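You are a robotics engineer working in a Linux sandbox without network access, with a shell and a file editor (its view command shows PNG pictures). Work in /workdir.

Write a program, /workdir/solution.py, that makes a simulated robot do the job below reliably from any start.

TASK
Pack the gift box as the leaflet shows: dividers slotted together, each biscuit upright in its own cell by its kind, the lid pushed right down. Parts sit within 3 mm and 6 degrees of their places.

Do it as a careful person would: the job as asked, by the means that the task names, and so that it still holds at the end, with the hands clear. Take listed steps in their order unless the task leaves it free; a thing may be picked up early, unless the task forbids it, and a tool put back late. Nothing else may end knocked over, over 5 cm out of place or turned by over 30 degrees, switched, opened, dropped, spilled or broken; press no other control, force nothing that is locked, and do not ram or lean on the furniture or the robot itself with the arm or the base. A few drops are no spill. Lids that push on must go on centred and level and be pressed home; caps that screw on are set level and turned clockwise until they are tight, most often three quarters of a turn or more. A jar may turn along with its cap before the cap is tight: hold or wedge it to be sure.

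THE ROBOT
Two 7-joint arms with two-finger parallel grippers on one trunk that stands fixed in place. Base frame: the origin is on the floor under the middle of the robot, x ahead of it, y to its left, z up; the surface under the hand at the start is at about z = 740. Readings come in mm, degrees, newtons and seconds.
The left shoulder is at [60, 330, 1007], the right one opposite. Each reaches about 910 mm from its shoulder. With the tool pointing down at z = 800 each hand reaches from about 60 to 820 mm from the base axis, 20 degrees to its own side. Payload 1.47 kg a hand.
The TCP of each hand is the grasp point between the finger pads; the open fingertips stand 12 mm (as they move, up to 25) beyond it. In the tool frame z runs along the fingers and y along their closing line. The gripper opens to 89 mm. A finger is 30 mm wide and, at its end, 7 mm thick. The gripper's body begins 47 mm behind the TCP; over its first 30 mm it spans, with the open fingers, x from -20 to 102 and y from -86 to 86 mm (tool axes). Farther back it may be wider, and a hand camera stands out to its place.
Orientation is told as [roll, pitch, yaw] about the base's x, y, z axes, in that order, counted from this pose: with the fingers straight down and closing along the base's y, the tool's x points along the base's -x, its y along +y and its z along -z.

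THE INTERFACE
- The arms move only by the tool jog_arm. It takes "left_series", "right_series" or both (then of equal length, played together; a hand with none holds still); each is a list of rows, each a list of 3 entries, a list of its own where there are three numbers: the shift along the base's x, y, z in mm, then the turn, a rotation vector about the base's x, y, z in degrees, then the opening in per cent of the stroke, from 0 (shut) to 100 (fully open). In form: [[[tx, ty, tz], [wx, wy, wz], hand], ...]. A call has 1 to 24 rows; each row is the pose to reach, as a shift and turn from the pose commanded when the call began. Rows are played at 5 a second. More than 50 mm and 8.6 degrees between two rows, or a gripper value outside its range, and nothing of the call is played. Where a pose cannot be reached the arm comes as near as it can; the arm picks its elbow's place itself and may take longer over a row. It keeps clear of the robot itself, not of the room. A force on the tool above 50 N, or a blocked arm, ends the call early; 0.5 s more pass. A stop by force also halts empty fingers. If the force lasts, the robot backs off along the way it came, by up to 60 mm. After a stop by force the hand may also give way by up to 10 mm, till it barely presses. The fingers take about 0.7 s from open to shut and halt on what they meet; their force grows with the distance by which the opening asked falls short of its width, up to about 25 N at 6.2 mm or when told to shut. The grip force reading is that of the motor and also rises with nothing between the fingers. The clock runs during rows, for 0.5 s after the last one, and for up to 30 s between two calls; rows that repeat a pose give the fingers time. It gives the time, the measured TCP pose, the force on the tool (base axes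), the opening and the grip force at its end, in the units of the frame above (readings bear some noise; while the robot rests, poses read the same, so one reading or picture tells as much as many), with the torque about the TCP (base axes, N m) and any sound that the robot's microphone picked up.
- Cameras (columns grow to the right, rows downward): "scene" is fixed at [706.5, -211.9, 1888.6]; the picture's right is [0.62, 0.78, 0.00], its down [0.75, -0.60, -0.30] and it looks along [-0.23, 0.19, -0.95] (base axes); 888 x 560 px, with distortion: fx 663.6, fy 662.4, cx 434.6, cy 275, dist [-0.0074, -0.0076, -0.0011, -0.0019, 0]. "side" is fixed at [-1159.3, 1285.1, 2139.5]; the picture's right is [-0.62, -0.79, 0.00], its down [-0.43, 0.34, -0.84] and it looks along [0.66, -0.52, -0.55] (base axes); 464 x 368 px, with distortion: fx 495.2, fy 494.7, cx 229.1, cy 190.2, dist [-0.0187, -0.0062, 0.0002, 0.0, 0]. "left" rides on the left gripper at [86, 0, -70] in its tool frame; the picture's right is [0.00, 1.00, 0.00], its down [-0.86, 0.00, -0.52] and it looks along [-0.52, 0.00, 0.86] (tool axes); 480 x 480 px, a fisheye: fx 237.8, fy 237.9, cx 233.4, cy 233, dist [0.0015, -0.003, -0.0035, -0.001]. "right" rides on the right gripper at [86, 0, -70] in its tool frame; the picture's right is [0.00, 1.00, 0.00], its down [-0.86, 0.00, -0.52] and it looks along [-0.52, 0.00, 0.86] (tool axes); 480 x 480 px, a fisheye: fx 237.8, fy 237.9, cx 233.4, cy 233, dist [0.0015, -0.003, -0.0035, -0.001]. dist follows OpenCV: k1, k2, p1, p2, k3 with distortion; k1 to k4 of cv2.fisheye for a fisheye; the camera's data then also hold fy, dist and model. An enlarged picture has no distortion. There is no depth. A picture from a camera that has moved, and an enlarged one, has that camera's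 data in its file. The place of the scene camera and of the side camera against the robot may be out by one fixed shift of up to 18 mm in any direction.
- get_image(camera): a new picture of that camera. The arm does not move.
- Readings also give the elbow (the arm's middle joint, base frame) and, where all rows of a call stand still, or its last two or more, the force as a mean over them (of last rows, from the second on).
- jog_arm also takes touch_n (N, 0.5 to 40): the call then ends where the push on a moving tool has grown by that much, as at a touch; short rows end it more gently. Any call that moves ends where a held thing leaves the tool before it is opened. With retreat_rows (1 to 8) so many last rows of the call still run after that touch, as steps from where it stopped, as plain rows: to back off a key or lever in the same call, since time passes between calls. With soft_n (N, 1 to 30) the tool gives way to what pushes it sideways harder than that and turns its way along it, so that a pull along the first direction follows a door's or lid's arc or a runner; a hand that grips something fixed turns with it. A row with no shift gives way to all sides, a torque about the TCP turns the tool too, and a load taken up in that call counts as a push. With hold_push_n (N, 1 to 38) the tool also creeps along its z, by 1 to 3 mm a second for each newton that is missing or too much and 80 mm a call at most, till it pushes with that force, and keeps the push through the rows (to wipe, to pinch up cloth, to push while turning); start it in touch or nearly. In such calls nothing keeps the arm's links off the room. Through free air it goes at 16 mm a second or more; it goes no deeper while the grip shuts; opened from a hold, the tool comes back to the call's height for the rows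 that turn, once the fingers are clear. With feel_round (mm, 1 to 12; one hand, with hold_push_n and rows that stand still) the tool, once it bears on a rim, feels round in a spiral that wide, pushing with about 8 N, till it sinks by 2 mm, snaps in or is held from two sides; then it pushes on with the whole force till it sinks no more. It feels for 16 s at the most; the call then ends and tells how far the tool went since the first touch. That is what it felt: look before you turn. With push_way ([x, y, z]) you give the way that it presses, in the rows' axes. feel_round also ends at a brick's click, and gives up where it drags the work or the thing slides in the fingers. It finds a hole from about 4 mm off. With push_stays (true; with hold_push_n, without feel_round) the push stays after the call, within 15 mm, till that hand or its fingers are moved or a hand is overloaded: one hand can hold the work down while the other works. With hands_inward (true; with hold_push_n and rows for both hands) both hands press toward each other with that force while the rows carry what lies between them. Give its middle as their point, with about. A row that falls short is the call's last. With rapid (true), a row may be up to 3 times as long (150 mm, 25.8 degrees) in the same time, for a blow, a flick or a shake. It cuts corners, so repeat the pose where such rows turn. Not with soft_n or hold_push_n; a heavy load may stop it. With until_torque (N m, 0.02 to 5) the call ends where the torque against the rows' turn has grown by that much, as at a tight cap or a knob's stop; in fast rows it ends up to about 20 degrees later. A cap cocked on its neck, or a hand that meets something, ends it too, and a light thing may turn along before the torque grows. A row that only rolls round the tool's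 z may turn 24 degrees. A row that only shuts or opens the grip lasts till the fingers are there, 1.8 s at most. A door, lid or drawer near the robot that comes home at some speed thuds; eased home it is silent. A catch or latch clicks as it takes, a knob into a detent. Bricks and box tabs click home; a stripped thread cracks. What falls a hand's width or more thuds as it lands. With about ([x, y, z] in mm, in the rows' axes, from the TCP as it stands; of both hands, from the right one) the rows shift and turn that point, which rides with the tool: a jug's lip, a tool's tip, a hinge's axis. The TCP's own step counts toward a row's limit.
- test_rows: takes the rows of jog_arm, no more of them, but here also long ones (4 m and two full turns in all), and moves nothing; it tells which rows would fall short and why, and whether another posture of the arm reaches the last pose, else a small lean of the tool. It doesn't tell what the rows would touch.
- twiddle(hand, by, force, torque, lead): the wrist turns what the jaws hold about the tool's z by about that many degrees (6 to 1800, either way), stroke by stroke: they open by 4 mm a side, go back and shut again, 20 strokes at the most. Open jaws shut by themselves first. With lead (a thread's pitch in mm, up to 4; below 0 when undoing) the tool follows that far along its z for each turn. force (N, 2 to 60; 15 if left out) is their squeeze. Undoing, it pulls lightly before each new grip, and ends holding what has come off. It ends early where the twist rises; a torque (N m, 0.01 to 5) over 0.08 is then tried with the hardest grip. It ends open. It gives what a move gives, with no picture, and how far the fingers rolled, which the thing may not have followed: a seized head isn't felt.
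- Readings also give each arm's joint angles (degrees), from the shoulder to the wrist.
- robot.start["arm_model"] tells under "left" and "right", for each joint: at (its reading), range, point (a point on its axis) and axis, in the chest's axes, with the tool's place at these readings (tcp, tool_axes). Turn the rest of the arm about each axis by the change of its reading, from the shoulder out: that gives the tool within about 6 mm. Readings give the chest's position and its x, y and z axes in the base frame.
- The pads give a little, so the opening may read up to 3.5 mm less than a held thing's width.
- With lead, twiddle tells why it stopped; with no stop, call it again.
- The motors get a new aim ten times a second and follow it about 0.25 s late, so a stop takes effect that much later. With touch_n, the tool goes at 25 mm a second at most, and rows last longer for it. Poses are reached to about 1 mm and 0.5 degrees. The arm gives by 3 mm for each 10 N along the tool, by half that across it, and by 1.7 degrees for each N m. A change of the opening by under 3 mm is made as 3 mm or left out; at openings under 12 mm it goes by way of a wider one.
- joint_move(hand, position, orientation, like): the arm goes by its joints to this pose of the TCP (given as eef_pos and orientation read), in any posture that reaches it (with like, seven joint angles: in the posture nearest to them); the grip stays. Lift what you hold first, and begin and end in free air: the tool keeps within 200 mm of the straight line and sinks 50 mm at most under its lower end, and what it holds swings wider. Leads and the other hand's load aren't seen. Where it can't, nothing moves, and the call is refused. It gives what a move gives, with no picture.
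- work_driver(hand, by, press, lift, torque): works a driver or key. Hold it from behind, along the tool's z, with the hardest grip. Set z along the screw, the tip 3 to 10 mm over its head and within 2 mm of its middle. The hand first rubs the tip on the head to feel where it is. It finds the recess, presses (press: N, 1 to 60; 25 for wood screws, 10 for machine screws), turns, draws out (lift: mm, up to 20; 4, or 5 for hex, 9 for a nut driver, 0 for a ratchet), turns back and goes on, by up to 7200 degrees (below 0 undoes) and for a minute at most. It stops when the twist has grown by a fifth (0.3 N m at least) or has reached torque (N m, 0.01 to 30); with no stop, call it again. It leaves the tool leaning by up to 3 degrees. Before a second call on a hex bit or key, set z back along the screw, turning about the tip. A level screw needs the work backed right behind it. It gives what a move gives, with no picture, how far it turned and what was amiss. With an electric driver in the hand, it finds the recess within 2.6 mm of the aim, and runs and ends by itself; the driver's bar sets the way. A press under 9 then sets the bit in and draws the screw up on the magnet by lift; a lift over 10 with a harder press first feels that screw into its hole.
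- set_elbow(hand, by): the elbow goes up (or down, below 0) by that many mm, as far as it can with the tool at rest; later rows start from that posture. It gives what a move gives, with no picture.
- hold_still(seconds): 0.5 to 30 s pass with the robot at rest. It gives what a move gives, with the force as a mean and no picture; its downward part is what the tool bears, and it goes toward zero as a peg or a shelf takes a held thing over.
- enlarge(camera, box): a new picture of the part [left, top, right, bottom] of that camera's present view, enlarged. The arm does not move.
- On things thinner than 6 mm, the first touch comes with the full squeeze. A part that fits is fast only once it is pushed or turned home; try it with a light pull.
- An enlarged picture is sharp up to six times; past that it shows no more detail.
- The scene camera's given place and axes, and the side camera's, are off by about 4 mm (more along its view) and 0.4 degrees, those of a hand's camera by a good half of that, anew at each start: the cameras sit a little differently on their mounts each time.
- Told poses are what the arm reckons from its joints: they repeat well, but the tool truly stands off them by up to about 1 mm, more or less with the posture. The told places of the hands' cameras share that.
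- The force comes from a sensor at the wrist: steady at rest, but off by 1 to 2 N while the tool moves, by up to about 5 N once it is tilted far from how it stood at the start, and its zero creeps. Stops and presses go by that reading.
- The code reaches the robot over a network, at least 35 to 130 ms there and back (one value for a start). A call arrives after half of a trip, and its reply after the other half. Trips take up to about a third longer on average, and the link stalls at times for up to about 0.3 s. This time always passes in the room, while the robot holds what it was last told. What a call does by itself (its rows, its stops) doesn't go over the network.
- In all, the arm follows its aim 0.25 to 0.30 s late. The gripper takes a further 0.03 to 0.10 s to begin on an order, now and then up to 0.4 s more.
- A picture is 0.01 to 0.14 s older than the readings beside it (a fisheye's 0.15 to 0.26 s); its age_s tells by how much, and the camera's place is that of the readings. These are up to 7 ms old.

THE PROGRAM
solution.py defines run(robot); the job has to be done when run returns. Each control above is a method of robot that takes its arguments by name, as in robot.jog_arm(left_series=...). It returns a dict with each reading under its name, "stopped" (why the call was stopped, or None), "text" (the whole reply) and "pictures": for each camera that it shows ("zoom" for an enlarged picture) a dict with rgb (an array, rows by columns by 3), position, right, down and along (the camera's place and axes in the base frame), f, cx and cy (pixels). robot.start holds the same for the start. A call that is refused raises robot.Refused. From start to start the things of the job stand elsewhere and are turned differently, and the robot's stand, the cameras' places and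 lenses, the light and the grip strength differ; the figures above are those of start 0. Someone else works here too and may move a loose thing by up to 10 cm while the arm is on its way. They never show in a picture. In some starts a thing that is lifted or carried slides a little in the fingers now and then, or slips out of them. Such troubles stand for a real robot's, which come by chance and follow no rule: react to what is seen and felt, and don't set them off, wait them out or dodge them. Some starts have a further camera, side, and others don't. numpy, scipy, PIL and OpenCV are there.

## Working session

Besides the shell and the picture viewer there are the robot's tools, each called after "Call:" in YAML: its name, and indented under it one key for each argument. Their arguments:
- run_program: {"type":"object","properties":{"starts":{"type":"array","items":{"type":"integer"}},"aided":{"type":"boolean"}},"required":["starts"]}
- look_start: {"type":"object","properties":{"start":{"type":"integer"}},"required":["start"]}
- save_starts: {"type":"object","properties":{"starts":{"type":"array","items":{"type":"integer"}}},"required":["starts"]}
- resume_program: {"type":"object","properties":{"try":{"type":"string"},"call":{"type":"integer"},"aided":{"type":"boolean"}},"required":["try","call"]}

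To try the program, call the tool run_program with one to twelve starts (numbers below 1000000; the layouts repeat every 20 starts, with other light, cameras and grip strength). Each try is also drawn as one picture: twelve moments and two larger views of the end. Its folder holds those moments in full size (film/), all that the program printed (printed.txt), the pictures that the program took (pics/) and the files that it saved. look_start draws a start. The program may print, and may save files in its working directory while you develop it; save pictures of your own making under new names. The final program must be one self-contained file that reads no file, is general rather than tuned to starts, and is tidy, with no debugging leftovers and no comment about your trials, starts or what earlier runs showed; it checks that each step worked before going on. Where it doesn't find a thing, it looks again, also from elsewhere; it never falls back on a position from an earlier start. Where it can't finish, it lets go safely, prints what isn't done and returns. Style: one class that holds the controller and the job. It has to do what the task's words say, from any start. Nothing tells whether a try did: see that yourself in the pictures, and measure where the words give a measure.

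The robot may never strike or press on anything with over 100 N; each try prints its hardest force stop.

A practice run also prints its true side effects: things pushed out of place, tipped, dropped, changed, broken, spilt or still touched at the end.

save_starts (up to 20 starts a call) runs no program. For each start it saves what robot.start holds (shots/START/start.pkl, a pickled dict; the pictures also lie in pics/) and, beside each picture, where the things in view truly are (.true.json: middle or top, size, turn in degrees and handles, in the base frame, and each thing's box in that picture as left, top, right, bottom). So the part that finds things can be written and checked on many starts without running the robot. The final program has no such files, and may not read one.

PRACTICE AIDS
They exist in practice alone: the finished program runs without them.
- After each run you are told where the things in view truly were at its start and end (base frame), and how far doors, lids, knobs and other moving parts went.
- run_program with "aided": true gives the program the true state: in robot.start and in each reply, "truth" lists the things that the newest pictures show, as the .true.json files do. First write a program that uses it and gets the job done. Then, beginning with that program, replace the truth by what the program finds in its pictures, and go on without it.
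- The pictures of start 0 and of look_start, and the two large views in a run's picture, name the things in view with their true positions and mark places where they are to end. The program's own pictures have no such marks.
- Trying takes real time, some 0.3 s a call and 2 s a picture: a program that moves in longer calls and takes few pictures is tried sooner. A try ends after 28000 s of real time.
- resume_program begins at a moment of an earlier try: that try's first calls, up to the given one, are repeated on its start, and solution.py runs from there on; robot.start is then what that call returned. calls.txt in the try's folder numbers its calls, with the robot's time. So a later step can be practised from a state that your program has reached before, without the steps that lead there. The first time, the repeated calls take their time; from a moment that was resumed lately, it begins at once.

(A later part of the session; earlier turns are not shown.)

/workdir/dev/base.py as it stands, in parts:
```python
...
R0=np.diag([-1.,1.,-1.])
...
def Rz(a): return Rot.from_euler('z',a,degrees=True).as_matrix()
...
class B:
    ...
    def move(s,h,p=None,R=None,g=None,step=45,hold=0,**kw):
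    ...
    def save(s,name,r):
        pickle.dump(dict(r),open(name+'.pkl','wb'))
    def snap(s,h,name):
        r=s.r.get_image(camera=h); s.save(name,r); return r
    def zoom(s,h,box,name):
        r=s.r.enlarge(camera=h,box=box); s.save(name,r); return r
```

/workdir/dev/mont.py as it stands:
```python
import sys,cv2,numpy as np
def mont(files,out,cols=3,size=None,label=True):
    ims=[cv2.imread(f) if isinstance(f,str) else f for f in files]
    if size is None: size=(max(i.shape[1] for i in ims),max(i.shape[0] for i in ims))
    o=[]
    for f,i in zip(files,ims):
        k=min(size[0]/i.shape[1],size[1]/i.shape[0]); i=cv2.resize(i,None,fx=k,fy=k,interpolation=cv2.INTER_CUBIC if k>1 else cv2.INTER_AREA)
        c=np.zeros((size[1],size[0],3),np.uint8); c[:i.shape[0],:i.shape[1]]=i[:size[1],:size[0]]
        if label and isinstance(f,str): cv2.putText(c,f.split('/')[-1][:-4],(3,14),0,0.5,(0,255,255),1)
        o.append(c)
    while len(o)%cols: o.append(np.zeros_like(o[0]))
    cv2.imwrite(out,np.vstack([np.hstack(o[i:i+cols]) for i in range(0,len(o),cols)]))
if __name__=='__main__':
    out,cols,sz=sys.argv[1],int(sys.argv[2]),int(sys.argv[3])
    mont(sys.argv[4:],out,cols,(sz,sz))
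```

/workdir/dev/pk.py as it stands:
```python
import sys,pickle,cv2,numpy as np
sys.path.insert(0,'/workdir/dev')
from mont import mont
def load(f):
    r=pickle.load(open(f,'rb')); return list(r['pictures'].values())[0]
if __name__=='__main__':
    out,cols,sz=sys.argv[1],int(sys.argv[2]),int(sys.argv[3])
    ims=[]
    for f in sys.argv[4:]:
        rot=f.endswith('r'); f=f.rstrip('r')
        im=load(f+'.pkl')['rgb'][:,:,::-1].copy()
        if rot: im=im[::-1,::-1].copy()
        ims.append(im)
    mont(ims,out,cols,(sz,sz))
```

View /workdir/v/m.png

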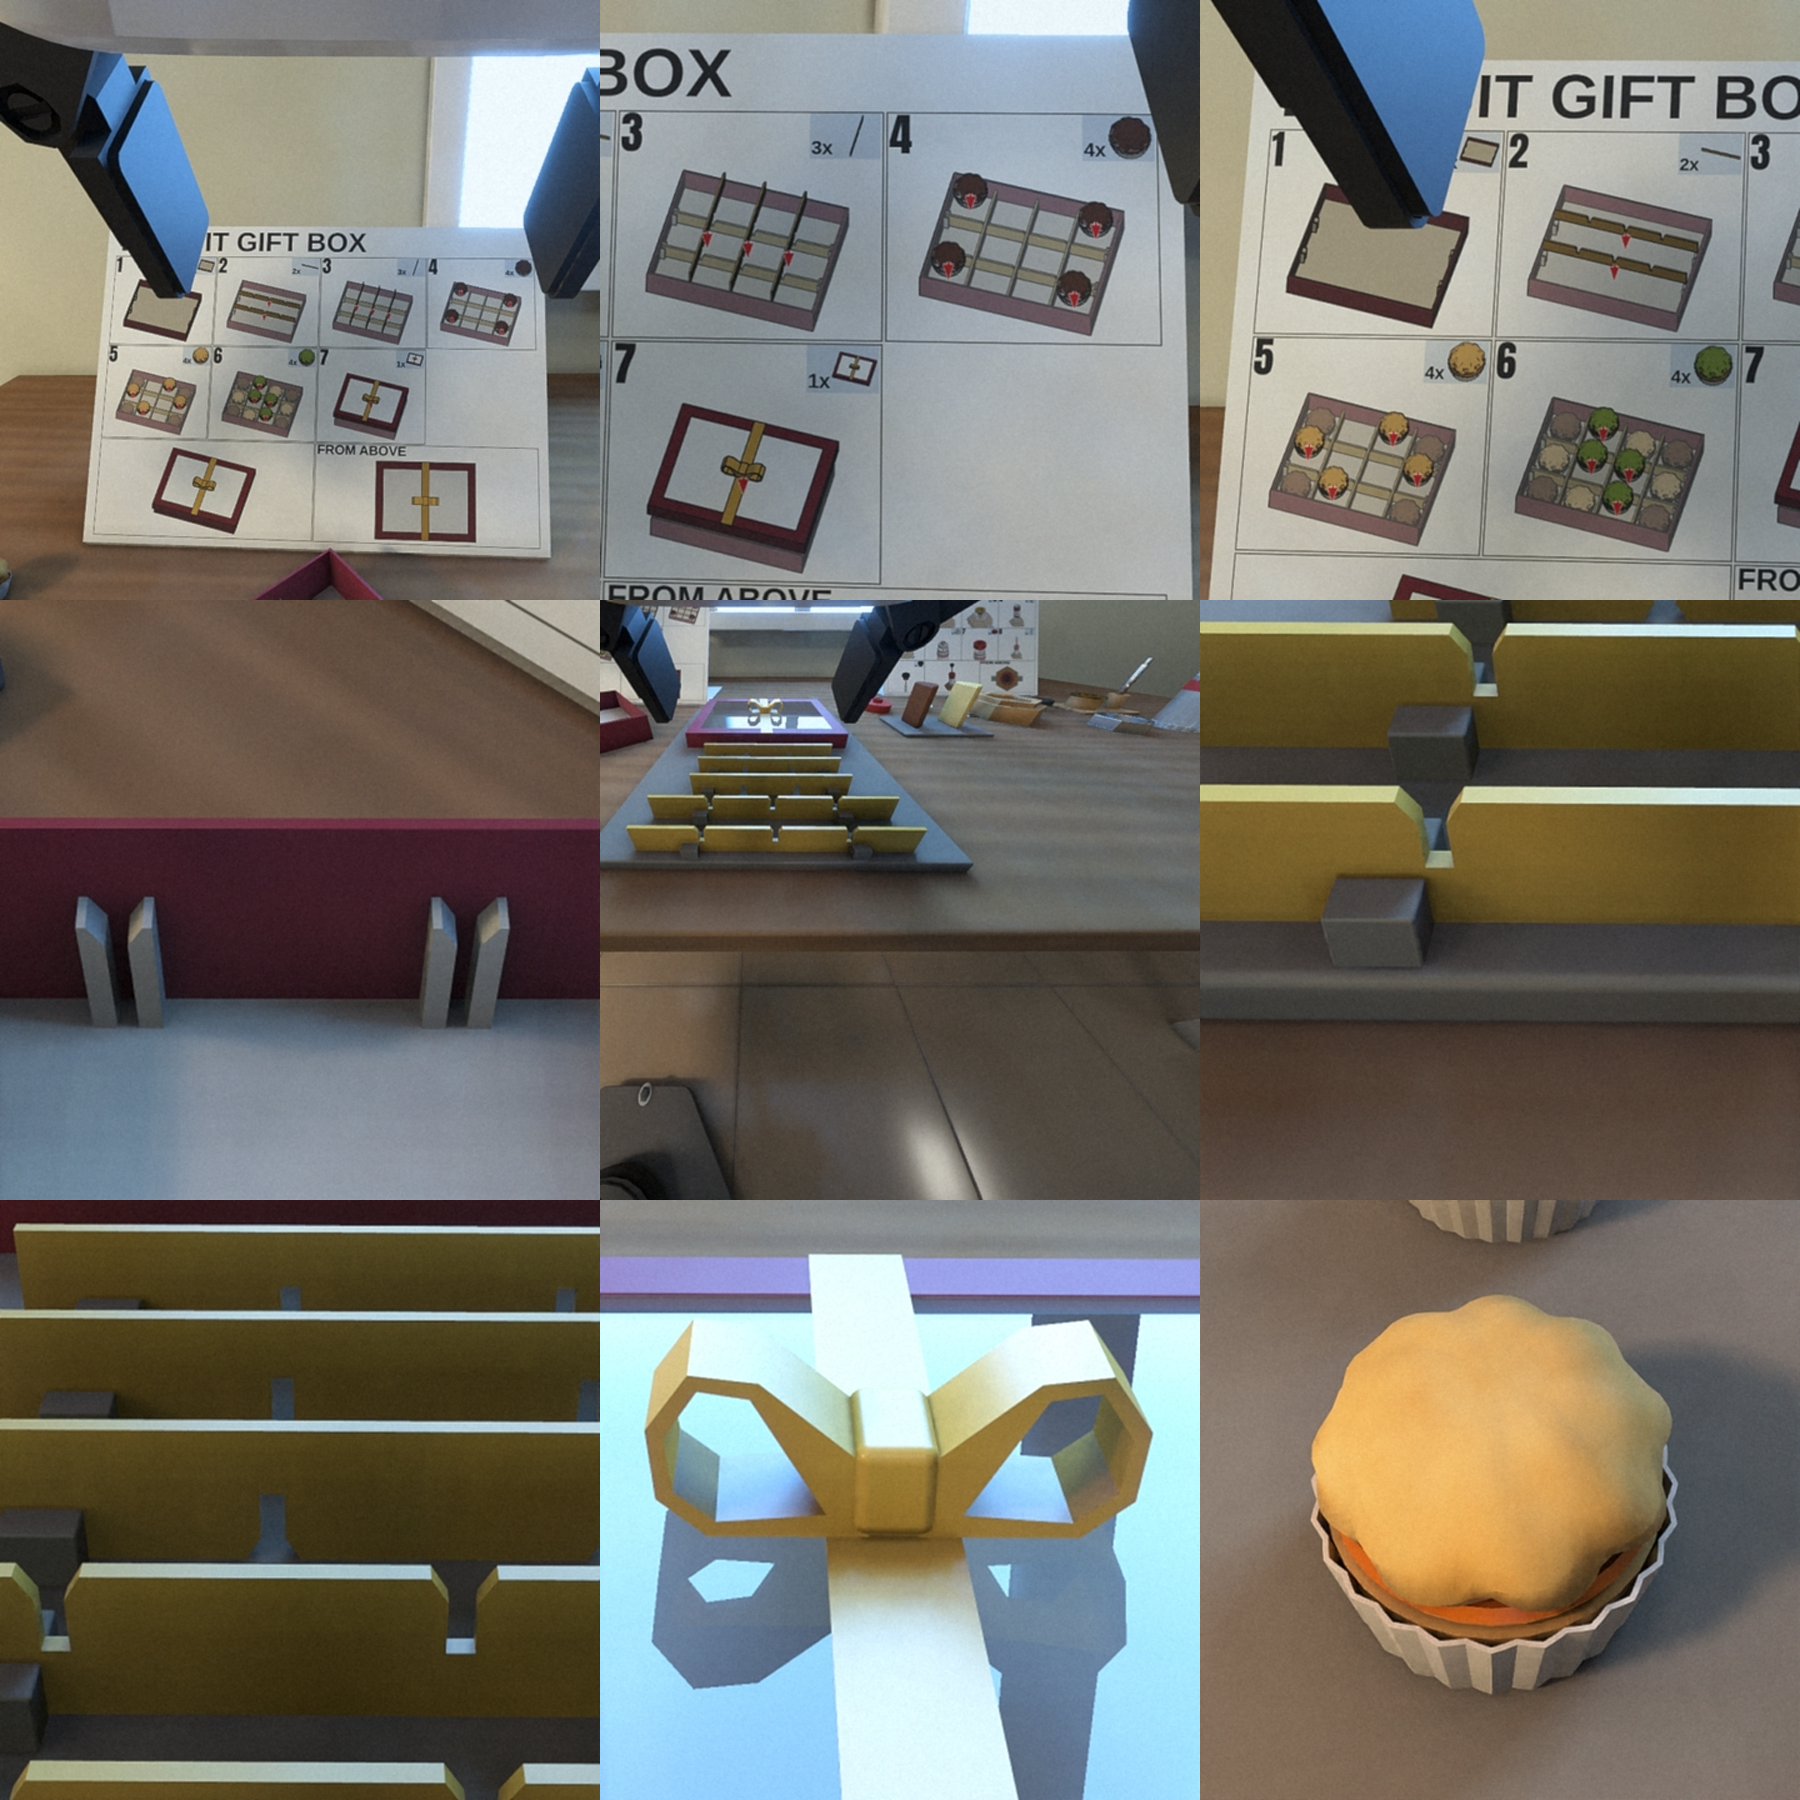

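```bash
cd /workdir; cat >> dev/base.py <<'E'
def px(r,cam,P):
    c=r['pictures'][cam]; d=np.array(P,float)-c['position']
    x,y,z=d@c['right'],d@c['down'],d@c['along']
    th=np.arctan2(np.hypot(x,y),z); k=th/np.hypot(x,y)
    return c['cx']+c['f']*k*x,c['cy']+c['f']*k*y
def zat(b,r,cam,P,half,name):
    u,v=px(r,cam,P)
    return b.zoom(cam,[int(u-half),int(v-half),int(u+half),int(v+half)],name)
def rep(b,h,tag=''):
    r=b.last; print(tag,'t',r['time'],'pos',r[h+'_eef_pos'],'ori',r[h+'_orientation'],'F',r[h+'_force'],'M',r[h+'_moment'],'w',r[h+'_grip_width'],'gf',r[h+'_gripper_force'],'stop',r['stopped'],[k for k in r if 'sound' in k or 'heard' in k])
E
cat dev/base.py > solution.py; cat >> solution.py <<'E'
def touch(b,h,x,y,z0,z1,g,tag,R=R0):
    b.move(h,[x,y,z0],R,g=g,hold=3)
    rep(b,h,tag+' before')
    r=b.move(h,[x,y,z1],step=1.5,touch_n=2)
    rep(b,h,tag+' touch')
    if tag=='table100': print(r['text'])
    b.last=b.r.hold_still(seconds=0.5); rep(b,h,tag+' still')
    b.move(h,[x,y,z0+10])
def run(robot):
    b=B(robot)
    for i,(yaw,z) in enumerate([(-49,900),(-4,900),(41,900),(86,900),(131,900),(41,850),(41,960)]):
        b.move('right',[521,58,z],Rz(yaw)@R0,hold=2)
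        rep(b,'right'); print(b.last['right_joint angles'])
        b.snap('right',f'b{i}'); b.save(f'b{i}m',b.last)
    b.move('right',[521,58,900],R0)
    b.move('right',[340,0,850],R0)
    for g in (100,75,60,47,25,10,0):
        touch(b,'right',340,0,775,745,g,f'table{g}')
    b.move('right',[340,0,850],R0)
    b.move('right',[531,58,850],R0)
    touch(b,'right',531,58,778,755,0,'boxfloor')
    b.move('right',[531,58,850],R0)
    b.move('right',[390,-252,850],R0)
    touch(b,'right',390,-252,810,785,0,'divtop')
    b.move('right',[390,-252,880],R0)
    for i,(yaw,z) in enumerate([(0,880),(45,880),(90,880),(-60,880)]):
        b.move('right',[530,-252,z],Rz(yaw)@R0,hold=2,g=100)
        b.snap('right',f'l{i}'); b.save(f'l{i}m',b.last)
    b.move('right',[530,-252,860],R0,g=0)
    touch(b,'right',530,-252,830,790,0,'knot')
    touch(b,'right',500,-252,820,785,0,'ribbon')
    b.move('right',[500,-252,950],R0)
    # biscuit widths by height
    b.move('left',[427,362,850],R0,g=70)
    for z in (798,795,792,789,786,782,778,774):
        b.move('left',[427,362,z],g=62,hold=2)
        b.move('left',g=30,hold=5); rep(b,'left',f'bisc {z}')
        b.move('left',g=62,hold=3)
    b.move('left',[427,362,850],R0,g=0)
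    touch(b,'left',427,362,818,795,0,'bisctop')
    b.move('left',[427,362,900],R0,g=0)
E
```

```text
(no output)
```

Call:
run_program:
  starts: [0]
  aided: true

```text
start 0: the program ran to its end; ended at 165 s after 106 calls; force stops 0; side effects: gift vanilla is still touched; picture: runs/004_start0/film.png
truly, at the start (base frame, mm): gift box middle [531.0, 58.0, 761.0], turned 41.0 degrees; long divider middle [297.0, -251.0, 762.0], turned -90.0 degrees; long divider middle [328.0, -252.0, 762.0], turned -90.0 degrees; short divider middle [359.0, -252.0, 762.0], turned -90.0 degrees; short divider middle [390.0, -252.0, 762.0], turned -90.0 degrees; short divider middle [421.0, -252.0, 762.0], turned -90.0 degrees; chocolate sandwich biscuit middle [336.0, 472.0, 766.0], turned -41.0 degrees; vanilla sandwich biscuit middle [351.0, 364.0, 766.0], turned 112.0 degrees; pistachio sandwich biscuit middle [349.0, 279.0, 766.0], turned 135.0 degrees; chocolate sandwich biscuit middle [429.0, 447.0, 766.0], turned 158.0 degrees; vanilla sandwich biscuit middle [427.0, 362.0, 766.0], turned -179.0 degrees; pistachio sandwich biscuit middle [424.0, 245.0, 766.0], turned 53.0 degrees; pistachio sandwich biscuit middle [515.0, 246.0, 766.0], turned 170.0 degrees; vanilla sandwich biscuit middle [503.0, 360.0, 766.0], turned -110.0 degrees; chocolate sandwich biscuit middle [505.0, 445.0, 766.0], turned -87.0 degrees; pistachio sandwich biscuit middle [593.0, 270.0, 766.0], turned -37.0 degrees
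truly, at the end (base frame, mm): gift box middle [531.0, 58.0, 761.0], turned 41.0 degrees; long divider middle [297.0, -251.0, 762.0], turned -90.0 degrees; long divider middle [328.0, -252.0, 762.0], turned -90.0 degrees; short divider middle [359.0, -252.0, 762.0], turned -90.0 degrees; short divider middle [390.0, -252.0, 762.0], turned -90.0 degrees; short divider middle [421.0, -252.0, 762.0], turned -90.0 degrees; chocolate sandwich biscuit middle [336.0, 472.0, 766.0], turned -41.0 degrees; vanilla sandwich biscuit middle [351.0, 364.0, 766.0], turned 112.0 degrees; pistachio sandwich biscuit middle [349.0, 279.0, 766.0], turned 135.0 degrees; chocolate sandwich biscuit middle [429.0, 447.0, 766.0], turned 158.0 degrees; vanilla sandwich biscuit middle [428.0, 362.0, 877.0], turned -178.0 degrees; pistachio sandwich biscuit middle [424.0, 245.0, 766.0], turned 53.0 degrees; pistachio sandwich biscuit middle [515.0, 246.0, 766.0], turned 170.0 degrees; vanilla sandwich biscuit middle [503.0, 360.0, 766.0], turned -110.0 degrees; chocolate sandwich biscuit middle [505.0, 445.0, 766.0], turned -87.0 degrees; pistachio sandwich biscuit middle [593.0, 270.0, 766.0], turned -37.0 degrees
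in row 13 (right hand): the force on the tool changed by as much as was asked; the commanded pose now lies on the row's line, as far along as the tool got []
knot still t 102.9 pos [530.9, -251.9, 814.1] ori [-0.2, 0.2, -35.8] F [-0.1, 0.0, 0.2] M [-0.02, -0.03, 0.0] w 0.0 gf 18.7 stop None []
ribbon before t 105.9 pos [499.7, -252.4, 820.5] ori [0.3, 0.0, 0.1] F [-0.2, 0.0, 0.1] M [0.0, -0.05, 0.0] w 0.0 gf 18.3 stop None []
STOP stopped in row 17 (right hand): the force on the tool changed by as much as was asked; the commanded pose now lies on the row's line, as far along as the tool got
ribbon touch t 110.0 pos [499.8, -252.4, 797.6] ori [0.3, 0.0, 0.1] F [-0.1, 0.1, 0.4] M [-0.01, 0.0, 0.01] w 0.0 gf 19.1 stop stopped in row 17 (right hand): the force on the tool changed by as much as was asked; the commanded pose now lies on the row's line, as far along as the tool got []
ribbon still t 111.1 pos [499.9, -252.4, 797.7] ori [0.3, 0.0, 0.1] F [-0.1, -0.1, 0.3] M [-0.01, -0.03, 0.0] w 0.0 gf 18.9 stop None []
bisc 798 t 118.3 pos [428.4, 362.1, 800.4] ori [0.1, -0.1, 0.0] F [-1.9, 0.6, 8.3] M [0.01, 0.03, 0.01] w 30.8 gf 13.2 stop None []
bisc 795 t 124.5 pos [427.0, 361.4, 795.1] ori [0.0, -0.3, 0.1] F [0.0, 0.2, 0.5] M [-0.02, -0.01, 0.0] w 39.6 gf 24.7 stop None []
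bisc 792 t 129.5 pos [427.2, 361.6, 791.7] ori [0.0, -0.3, 0.1] F [-0.1, 0.1, 0.8] M [0.0, -0.02, 0.01] w 40.0 gf 24.4 stop None []
bisc 789 t 134.4 pos [427.2, 361.7, 788.8] ori [0.3, 0.1, 0.1] F [0.0, 0.0, 0.7] M [0.01, -0.03, 0.0] w 40.4 gf 24.9 stop None []
bisc 786 t 139.2 pos [427.1, 361.7, 786.4] ori [0.0, -0.3, 0.1] F [-0.1, 0.0, 0.7] M [0.0, -0.02, 0.0] w 40.8 gf 25.1 stop None []
bisc 782 t 144.1 pos [427.3, 361.9, 782.2] ori [0.0, -0.3, 0.1] F [-0.2, 0.1, 1.4] M [-0.01, -0.02, 0.01] w 40.8 gf 25.3 stop None []
bisc 778 t 148.9 pos [427.1, 361.7, 778.4] ori [0.0, -0.3, 0.1] F [-0.4, -0.2, 1.3] M [0.02, -0.04, 0.01] w 40.4 gf 25.0 stop None []
bisc 774 t 153.9 pos [427.1, 361.5, 774.0] ori [0.0, -0.3, 0.1] F [-0.2, -0.4, 1.0] M [0.01, 0.01, 0.01] w 40.4 gf 24.8 stop None []
bisctop before t 158.5 pos [426.9, 361.7, 817.7] ori [-0.1, 0.0, 0.1] F [-0.2, -0.1, 0.0] M [0.0, -0.04, 0.01] w 40.0 gf 24.2 stop None []
bisctop touch t 162.3 pos [427.4, 361.4, 794.6] ori [-0.2, 0.0, 0.1] F [0.0, -0.1, 0.1] M [0.0, -0.01, 0.01] w 40.0 gf 24.6 stop None []
bisctop still t 163.4 pos [427.4, 361.4, 794.6] ori [-0.1, 0.0, 0.1] F [0.0, -0.2, 0.1] M [0.02, -0.01, 0.01] w 40.0 gf 24.4 stop None []
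```

```bash
cd /workdir; grep -v STOP runs/004_start0/printed.txt | sed 's/stop stopped.*/TOUCH/' | cut -c1-200 | head -75
```

```text
 t 2.5 pos [520.6, 57.6, 899.7] ori [0.3, -0.2, -49.0] F [0.0, -0.4, -0.2] M [0.05, -0.01, 0.01] w 88.8 gf 0.0 stop None []
[38.1, 28.6, 2.6, 89.5, -1.7, 61.6, -89.9]
 t 4.8 pos [520.9, 57.2, 899.4] ori [0.3, 0.0, -4.2] F [0.0, -0.1, -0.2] M [0.01, 0.0, 0.0] w 88.8 gf 0.0 stop None []
[31.2, 29.1, 11.0, 89.3, -5.8, 62.0, -132.2]
 t 7.2 pos [520.8, 57.7, 899.8] ori [0.1, -0.1, 41.0] F [-0.4, -0.3, -0.5] M [0.04, -0.06, 0.01] w 88.8 gf 0.0 stop None []
[26.5, 29.8, 17.1, 89.1, -9.4, 62.4, -175.2]
 t 9.7 pos [520.2, 58.5, 899.7] ori [-0.1, 0.0, 72.5] F [0.0, 0.0, 0.0] M [-0.02, -0.01, 0.01] w 88.8 gf 0.0 stop None []
[-7.1, 86.3, 107.2, 83.5, -88.3, 107.5, -175.3]
 t 11.4 pos [520.8, 57.6, 899.9] ori [-0.1, 0.0, 72.5] F [-0.1, 0.1, -0.5] M [-0.03, -0.02, 0.01] w 88.8 gf 0.1 stop None []
[-7.2, 86.3, 107.2, 83.5, -88.3, 107.5, -175.4]
 t 14.9 pos [521.2, 57.4, 849.7] ori [-0.1, 0.0, -17.4] F [-0.4, -0.1, -0.1] M [0.02, -0.06, 0.01] w 88.8 gf 0.2 stop None []
[-8.9, 90.2, 103.5, 86.7, -91.0, 103.6, -85.0]
 t 16.7 pos [520.8, 57.2, 960.0] ori [0.1, 0.0, -17.8] F [0.0, -0.3, -0.2] M [0.04, 0.0, 0.0] w 88.8 gf 0.0 stop None []
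[-4.4, 81.0, 111.0, 77.5, -85.3, 112.1, -86.5]
table100 before t 21.8 pos [340.3, -0.7, 774.6] ori [0.1, -0.1, -58.7] F [0.2, 0.2, -0.1] M [-0.03, 0.02, 0.0] w 88.8 gf 0.0 stop None []
table100 touch t 25.8 pos [340.4, -0.2, 752.2] ori [0.0, -0.1, -58.7] F [-0.3, 0.2, 0.3] M [-0.03, -0.06, 0.0] w 88.8 gf 0.3 TOUCH
time: 25.8
left_eef_pos: [501.3, 420.1, 1007.5]
left_orientation: [0.0, 0.0, 0.0]
left_force: [0.0, 0.1, 0.0]
left_moment: [-0.02, 0.01, 0.0]
left_grip_width: 88.8
left_gripper_force: 0.0
left_joint angles: [-92.8, -20.7, 72.2, 115.0, 20.7, 72.8, 151.8]
left_elbow: [114.0, 244.0, 1287.0]
right_eef_pos: [340.4, -0.2, 752.2]
right_orientation: [0.0, -0.1, -58.7]
right_force: [-0.3, 0.2, 0.3]
right_moment: [-0.03, -0.06, 0.0]
right_grip_width: 88.8
right_gripper_force: 0.3
right_joint angles: [-28.8, 98.6, 92.0, 129.7, -95.5, 97.1, -20.9]
right_elbow: [339.0, -423.8, 965.0]
right joints allow a turn about the tool's z of: [190.0, -150.0]
chest position: [0.0, 0.1, 1006.9]
chest axes: [[1.0, 0.0, 0.0], [0.0, 1.0, 0.0], [0.0, 0.0, 1.0]]
stopped in row 17 (right hand): the force on the tool changed by as much as was asked; the commanded pose now lies on the row's line, as far along as the tool got
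table100 still t 26.9 pos [340.4, -0.3, 752.2] ori [0.0, -0.1, -58.7] F [-0.1, -0.1, -0.1] M [0.01, -0.02, 0.0] w 88.8 gf 0.2 stop None []
table75 before t 30.6 pos [339.6, -0.2, 774.7] ori [0.1, 0.0, 0.2] F [-0.4, -0.1, -0.3] M [0.01, -0.06, 0.0] w 66.8 gf 0.1 stop None []
table75 touch t 33.7 pos [339.4, -0.1, 759.4] ori [0.0, 0.0, 0.2] F [-0.3, -0.1, 0.5] M [0.02, -0.02, 0.0] w 66.8 gf 0.1 TOUCH
table75 still t 34.7 pos [339.4, -0.1, 759.4] ori [0.1, 0.0, 0.2] F [-0.5, -0.2, 0.0] M [0.01, -0.06, 0.01] w 66.8 gf 0.4 stop None []
table60 before t 37.0 pos [340.3, -0.4, 775.0] ori [0.0, 0.0, -0.3] F [-0.2, 0.1, -0.1] M [-0.03, -0.03, 0.0] w 52.8 gf 0.0 stop None []
table60 touch t 39.7 pos [340.5, -0.4, 762.4] ori [0.0, 0.0, -0.3] F [-0.2, 0.2, 0.6] M [-0.01, 0.0, 0.0] w 52.8 gf 0.1 TOUCH
table60 still t 40.8 pos [340.6, -0.4, 762.4] ori [0.0, 0.0, -0.3] F [0.0, -0.2, 0.0] M [0.02, 0.01, 0.0] w 52.8 gf 0.1 stop None []
table47 before t 43.0 pos [339.4, 0.3, 775.3] ori [0.1, 0.0, 0.2] F [-0.2, 0.0, 0.0] M [-0.01, -0.03, 0.0] w 42.0 gf 0.0 stop None []
table47 touch t 45.5 pos [339.7, 0.6, 763.8] ori [0.0, 0.0, 0.2] F [-0.5, -0.5, 0.2] M [0.03, -0.07, 0.01] w 42.0 gf 0.2 TOUCH
table47 still t 46.6 pos [339.7, 0.7, 763.9] ori [0.1, 0.0, 0.2] F [-0.4, 0.0, 0.1] M [-0.03, -0.08, 0.0] w 42.0 gf 0.3 stop None []
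table25 before t 48.8 pos [340.0, -0.9, 775.5] ori [0.1, -0.1, 0.2] F [-0.2, 0.2, 0.0] M [-0.04, -0.03, 0.01] w 22.0 gf 0.0 stop None []
table25 touch t 51.1 pos [340.2, -0.5, 765.1] ori [0.1, 0.0, 0.2] F [-0.2, -0.2, 0.7] M [-0.02, 0.0, 0.0] w 22.0 gf 0.2 TOUCH
table25 still t 52.2 pos [340.2, -0.5, 765.2] ori [0.1, -0.1, 0.2] F [0.0, -0.2, 0.2] M [0.0, 0.02, 0.0] w 22.0 gf 0.0 stop None []
table10 before t 54.4 pos [339.9, 0.1, 775.1] ori [-0.2, 0.2, -0.3] F [-0.6, -0.3, 0.1] M [0.02, -0.11, 0.01] w 8.0 gf 0.1 stop None []
table10 touch t 56.8 pos [339.9, 0.4, 765.1] ori [-0.2, 0.2, -0.3] F [-0.2, -0.5, 0.3] M [0.04, -0.02, 0.01] w 8.0 gf 0.0 TOUCH
table10 still t 57.9 pos [340.0, 0.4, 765.1] ori [-0.2, 0.2, -0.3] F [-0.1, -0.2, 0.4] M [0.0, -0.01, 0.02] w 8.0 gf 0.0 stop None []
table0 before t 60.1 pos [339.3, -0.6, 775.3] ori [0.2, -0.2, 0.2] F [-0.2, 0.4, -0.1] M [-0.05, -0.04, 0.0] w 0.0 gf 20.4 stop None []
table0 touch t 62.5 pos [339.3, -0.3, 764.4] ori [0.2, -0.1, 0.2] F [-0.5, -0.1, 0.2] M [0.0, -0.06, 0.01] w 0.0 gf 20.4 TOUCH
table0 still t 63.6 pos [339.4, -0.3, 764.4] ori [0.2, -0.2, 0.2] F [-0.3, 0.1, -0.3] M [-0.04, -0.02, 0.01] w 0.0 gf 19.6 stop None []
boxfloor before t 68.6 pos [531.3, 58.0, 778.1] ori [-0.1, 0.1, -0.1] F [-0.1, 0.1, -0.1] M [-0.03, -0.02, 0.0] w 0.0 gf 20.3 stop None []
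boxfloor touch t 71.1 pos [531.8, 58.2, 768.4] ori [-0.1, 0.1, -0.1] F [-0.5, -0.3, 0.4] M [0.04, -0.07, 0.0] w 0.0 gf 20.6 TOUCH
boxfloor still t 72.2 pos [531.8, 58.1, 768.4] ori [-0.1, 0.1, -0.1] F [-0.5, -0.4, 0.2] M [0.06, -0.07, 0.0] w 0.0 gf 20.6 stop None []
divtop before t 79.2 pos [390.2, -252.8, 809.8] ori [0.1, -0.2, -0.1] F [0.0, 0.0, -0.3] M [-0.01, -0.01, 0.02] w 0.0 gf 19.9 stop None []
divtop touch t 81.7 pos [389.7, -252.2, 798.3] ori [0.1, -0.2, -0.1] F [0.1, -0.3, 0.4] M [0.0, 0.01, 0.01] w 0.0 gf 19.0 TOUCH
divtop still t 82.8 pos [389.7, -252.2, 798.4] ori [0.1, -0.2, -0.1] F [0.0, -0.4, 0.0] M [0.04, 0.0, 0.01] w 0.0 gf 19.2 stop None []
knot before t 98.6 pos [530.4, -252.2, 830.1] ori [-0.2, 0.2, -35.8] F [0.3, 0.1, -0.1] M [-0.02, 0.05, 0.0] w 0.0 gf 19.0 stop None []
knot touch t 101.8 pos [530.8, -251.9, 814.0] ori [-0.2, 0.2, -35.8] F [-0.3, 0.2, 0.3] M [-0.03, -0.04, 0.0] w 0.0 gf 18.5 TOUCH
knot still t 102.9 pos [530.9, -251.9, 814.1] ori [-0.2, 0.2, -35.8] F [-0.1, 0.0, 0.2] M [-0.02, -0.03, 0.0] w 0.0 gf 18.7 stop None []
ribbon before t 105.9 pos [499.7, -252.4, 820.5] ori [0.3, 0.0, 0.1] F [-0.2, 0.0, 0.1] M [0.0, -0.05, 0.0] w 0.0 gf 18.3 stop None []
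ribbon touch t 110.0 pos [499.8, -252.4, 797.6] ori [0.3, 0.0, 0.1] F [-0.1, 0.1, 0.4] M [-0.01, 0.0, 0.01] w 0.0 gf 19.1 TOUCH
ribbon still t 111.1 pos [499.9, -252.4, 797.7] ori [0.3, 0.0, 0.1] F [-0.1, -0.1, 0.3] M [-0.01, -0.03, 0.0] w 0.0 gf 18.9 stop None []
bisc 798 t 118.3 pos [428.4, 362.1, 800.4] ori [0.1, -0.1, 0.0] F [-1.9, 0.6, 8.3] M [0.01, 0.03, 0.01] w 30.8 gf 13.2 stop None []
bisc 795 t 124.5 pos [427.0, 361.4, 795.1] ori [0.0, -0.3, 0.1] F [0.0, 0.2, 0.5] M [-0.02, -0.01, 0.0] w 39.6 gf 24.7 stop None []
bisc 792 t 129.5 pos [427.2, 361.6, 791.7] ori [0.0, -0.3, 0.1] F [-0.1, 0.1, 0.8] M [0.0, -0.02, 0.01] w 40.0 gf 24.4 stop None []
bisc 789 t 134.4 pos [427.2, 361.7, 788.8] ori [0.3, 0.1, 0.1] F [0.0, 0.0, 0.7] M [0.01, -0.03, 0.0] w 40.4 gf 24.9 stop None []
bisc 786 t 139.2 pos [427.1, 361.7, 786.4] ori [0.0, -0.3, 0.1] F [-0.1, 0.0, 0.7] M [0.0, -0.02, 0.0] w 40.8 gf 25.1 stop None []
bisc 782 t 144.1 pos [427.3, 361.9, 782.2] ori [0.0, -0.3, 0.1] F [-0.2, 0.1, 1.4] M [-0.01, -0.02, 0.01] w 40.8 gf 25.3 stop None []
bisc 778 t 148.9 pos [427.1, 361.7, 778.4] ori [0.0, -0.3, 0.1] F [-0.4, -0.2, 1.3] M [0.02, -0.04, 0.01] w 40.4 gf 25.0 stop None []
```

```bash
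cd /workdir/runs/004_start0; python3 /workdir/dev/pk.py /workdir/v/m.png 2 800 b0 b5 l0 l2
```

```text
(no output)
```

View /workdir/v/m.png

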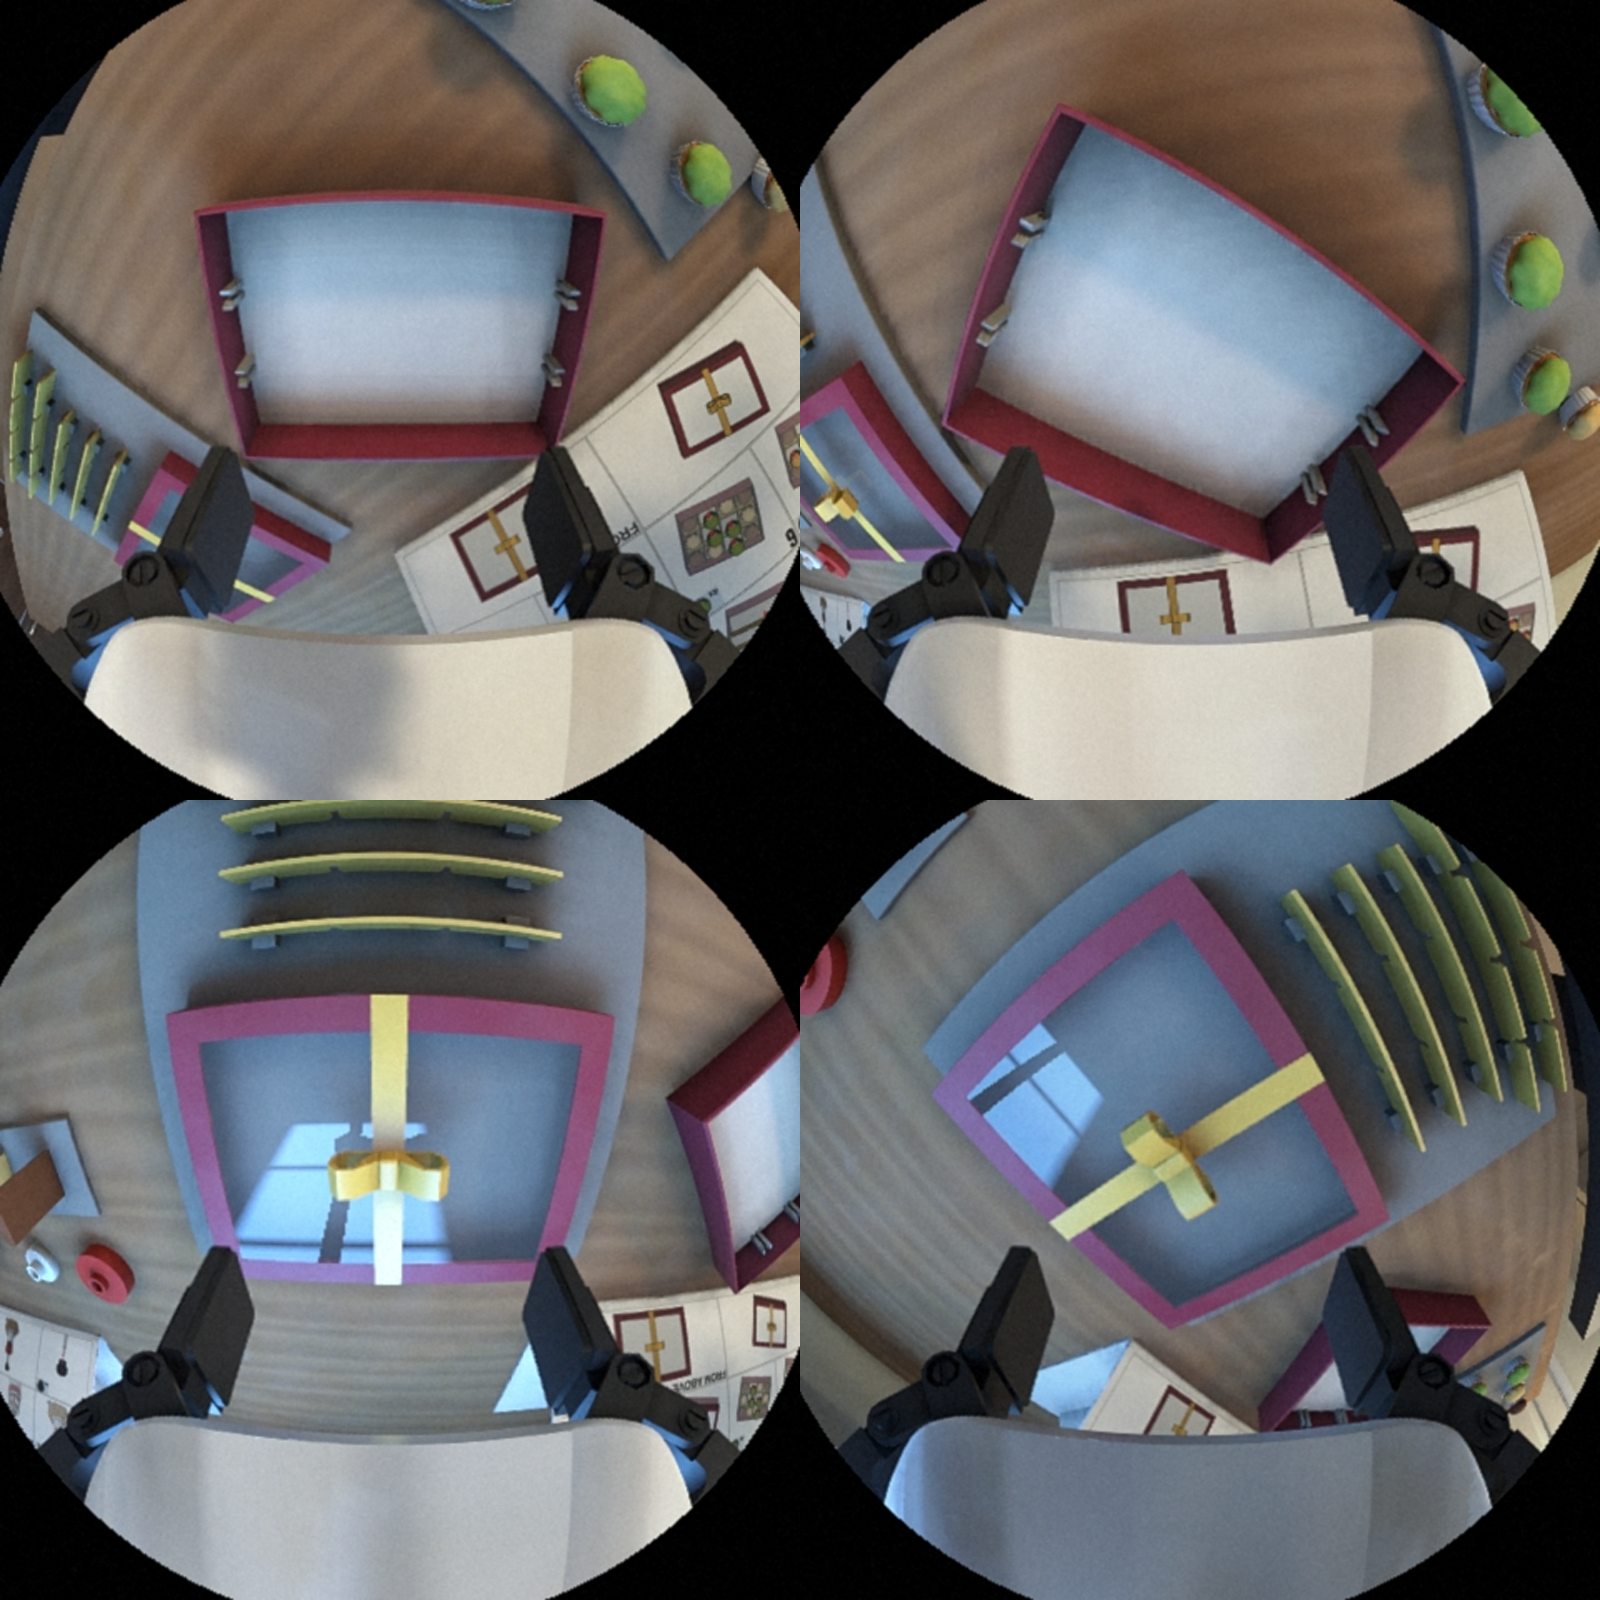

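```bash
cd /workdir; python3 - <<'E'
import pickle, numpy as np, cv2, sys
sys.path.insert(0,'dev')
from mont import mont
ims=[]
for s,c in [(0,'right'),(3,'right'),(4,'right'),(9,'right'),(12,'left'),(19,'left')]:
    d=pickle.load(open(f'shots/{s}/start.pkl','rb'))
    im=cv2.GaussianBlur(d['pictures'][c]['rgb'].astype(np.float32),(0,0),0.7)+6
    L=np.log(im); u=L[...,0]-L[...,1]; v=L[...,2]-L[...,1]
    ims.append(cv2.applyColorMap(np.clip((u+v+1)/2.5*255,0,255).astype(np.uint8),cv2.COLORMAP_TURBO)[:330])
    ims.append(cv2.applyColorMap(np.clip((u-v+0.7)/2.5*255,0,255).astype(np.uint8),cv2.COLORMAP_TURBO)[:330])
mont(ims,'v/m.png',4)
E
```

```text
(no output)
```

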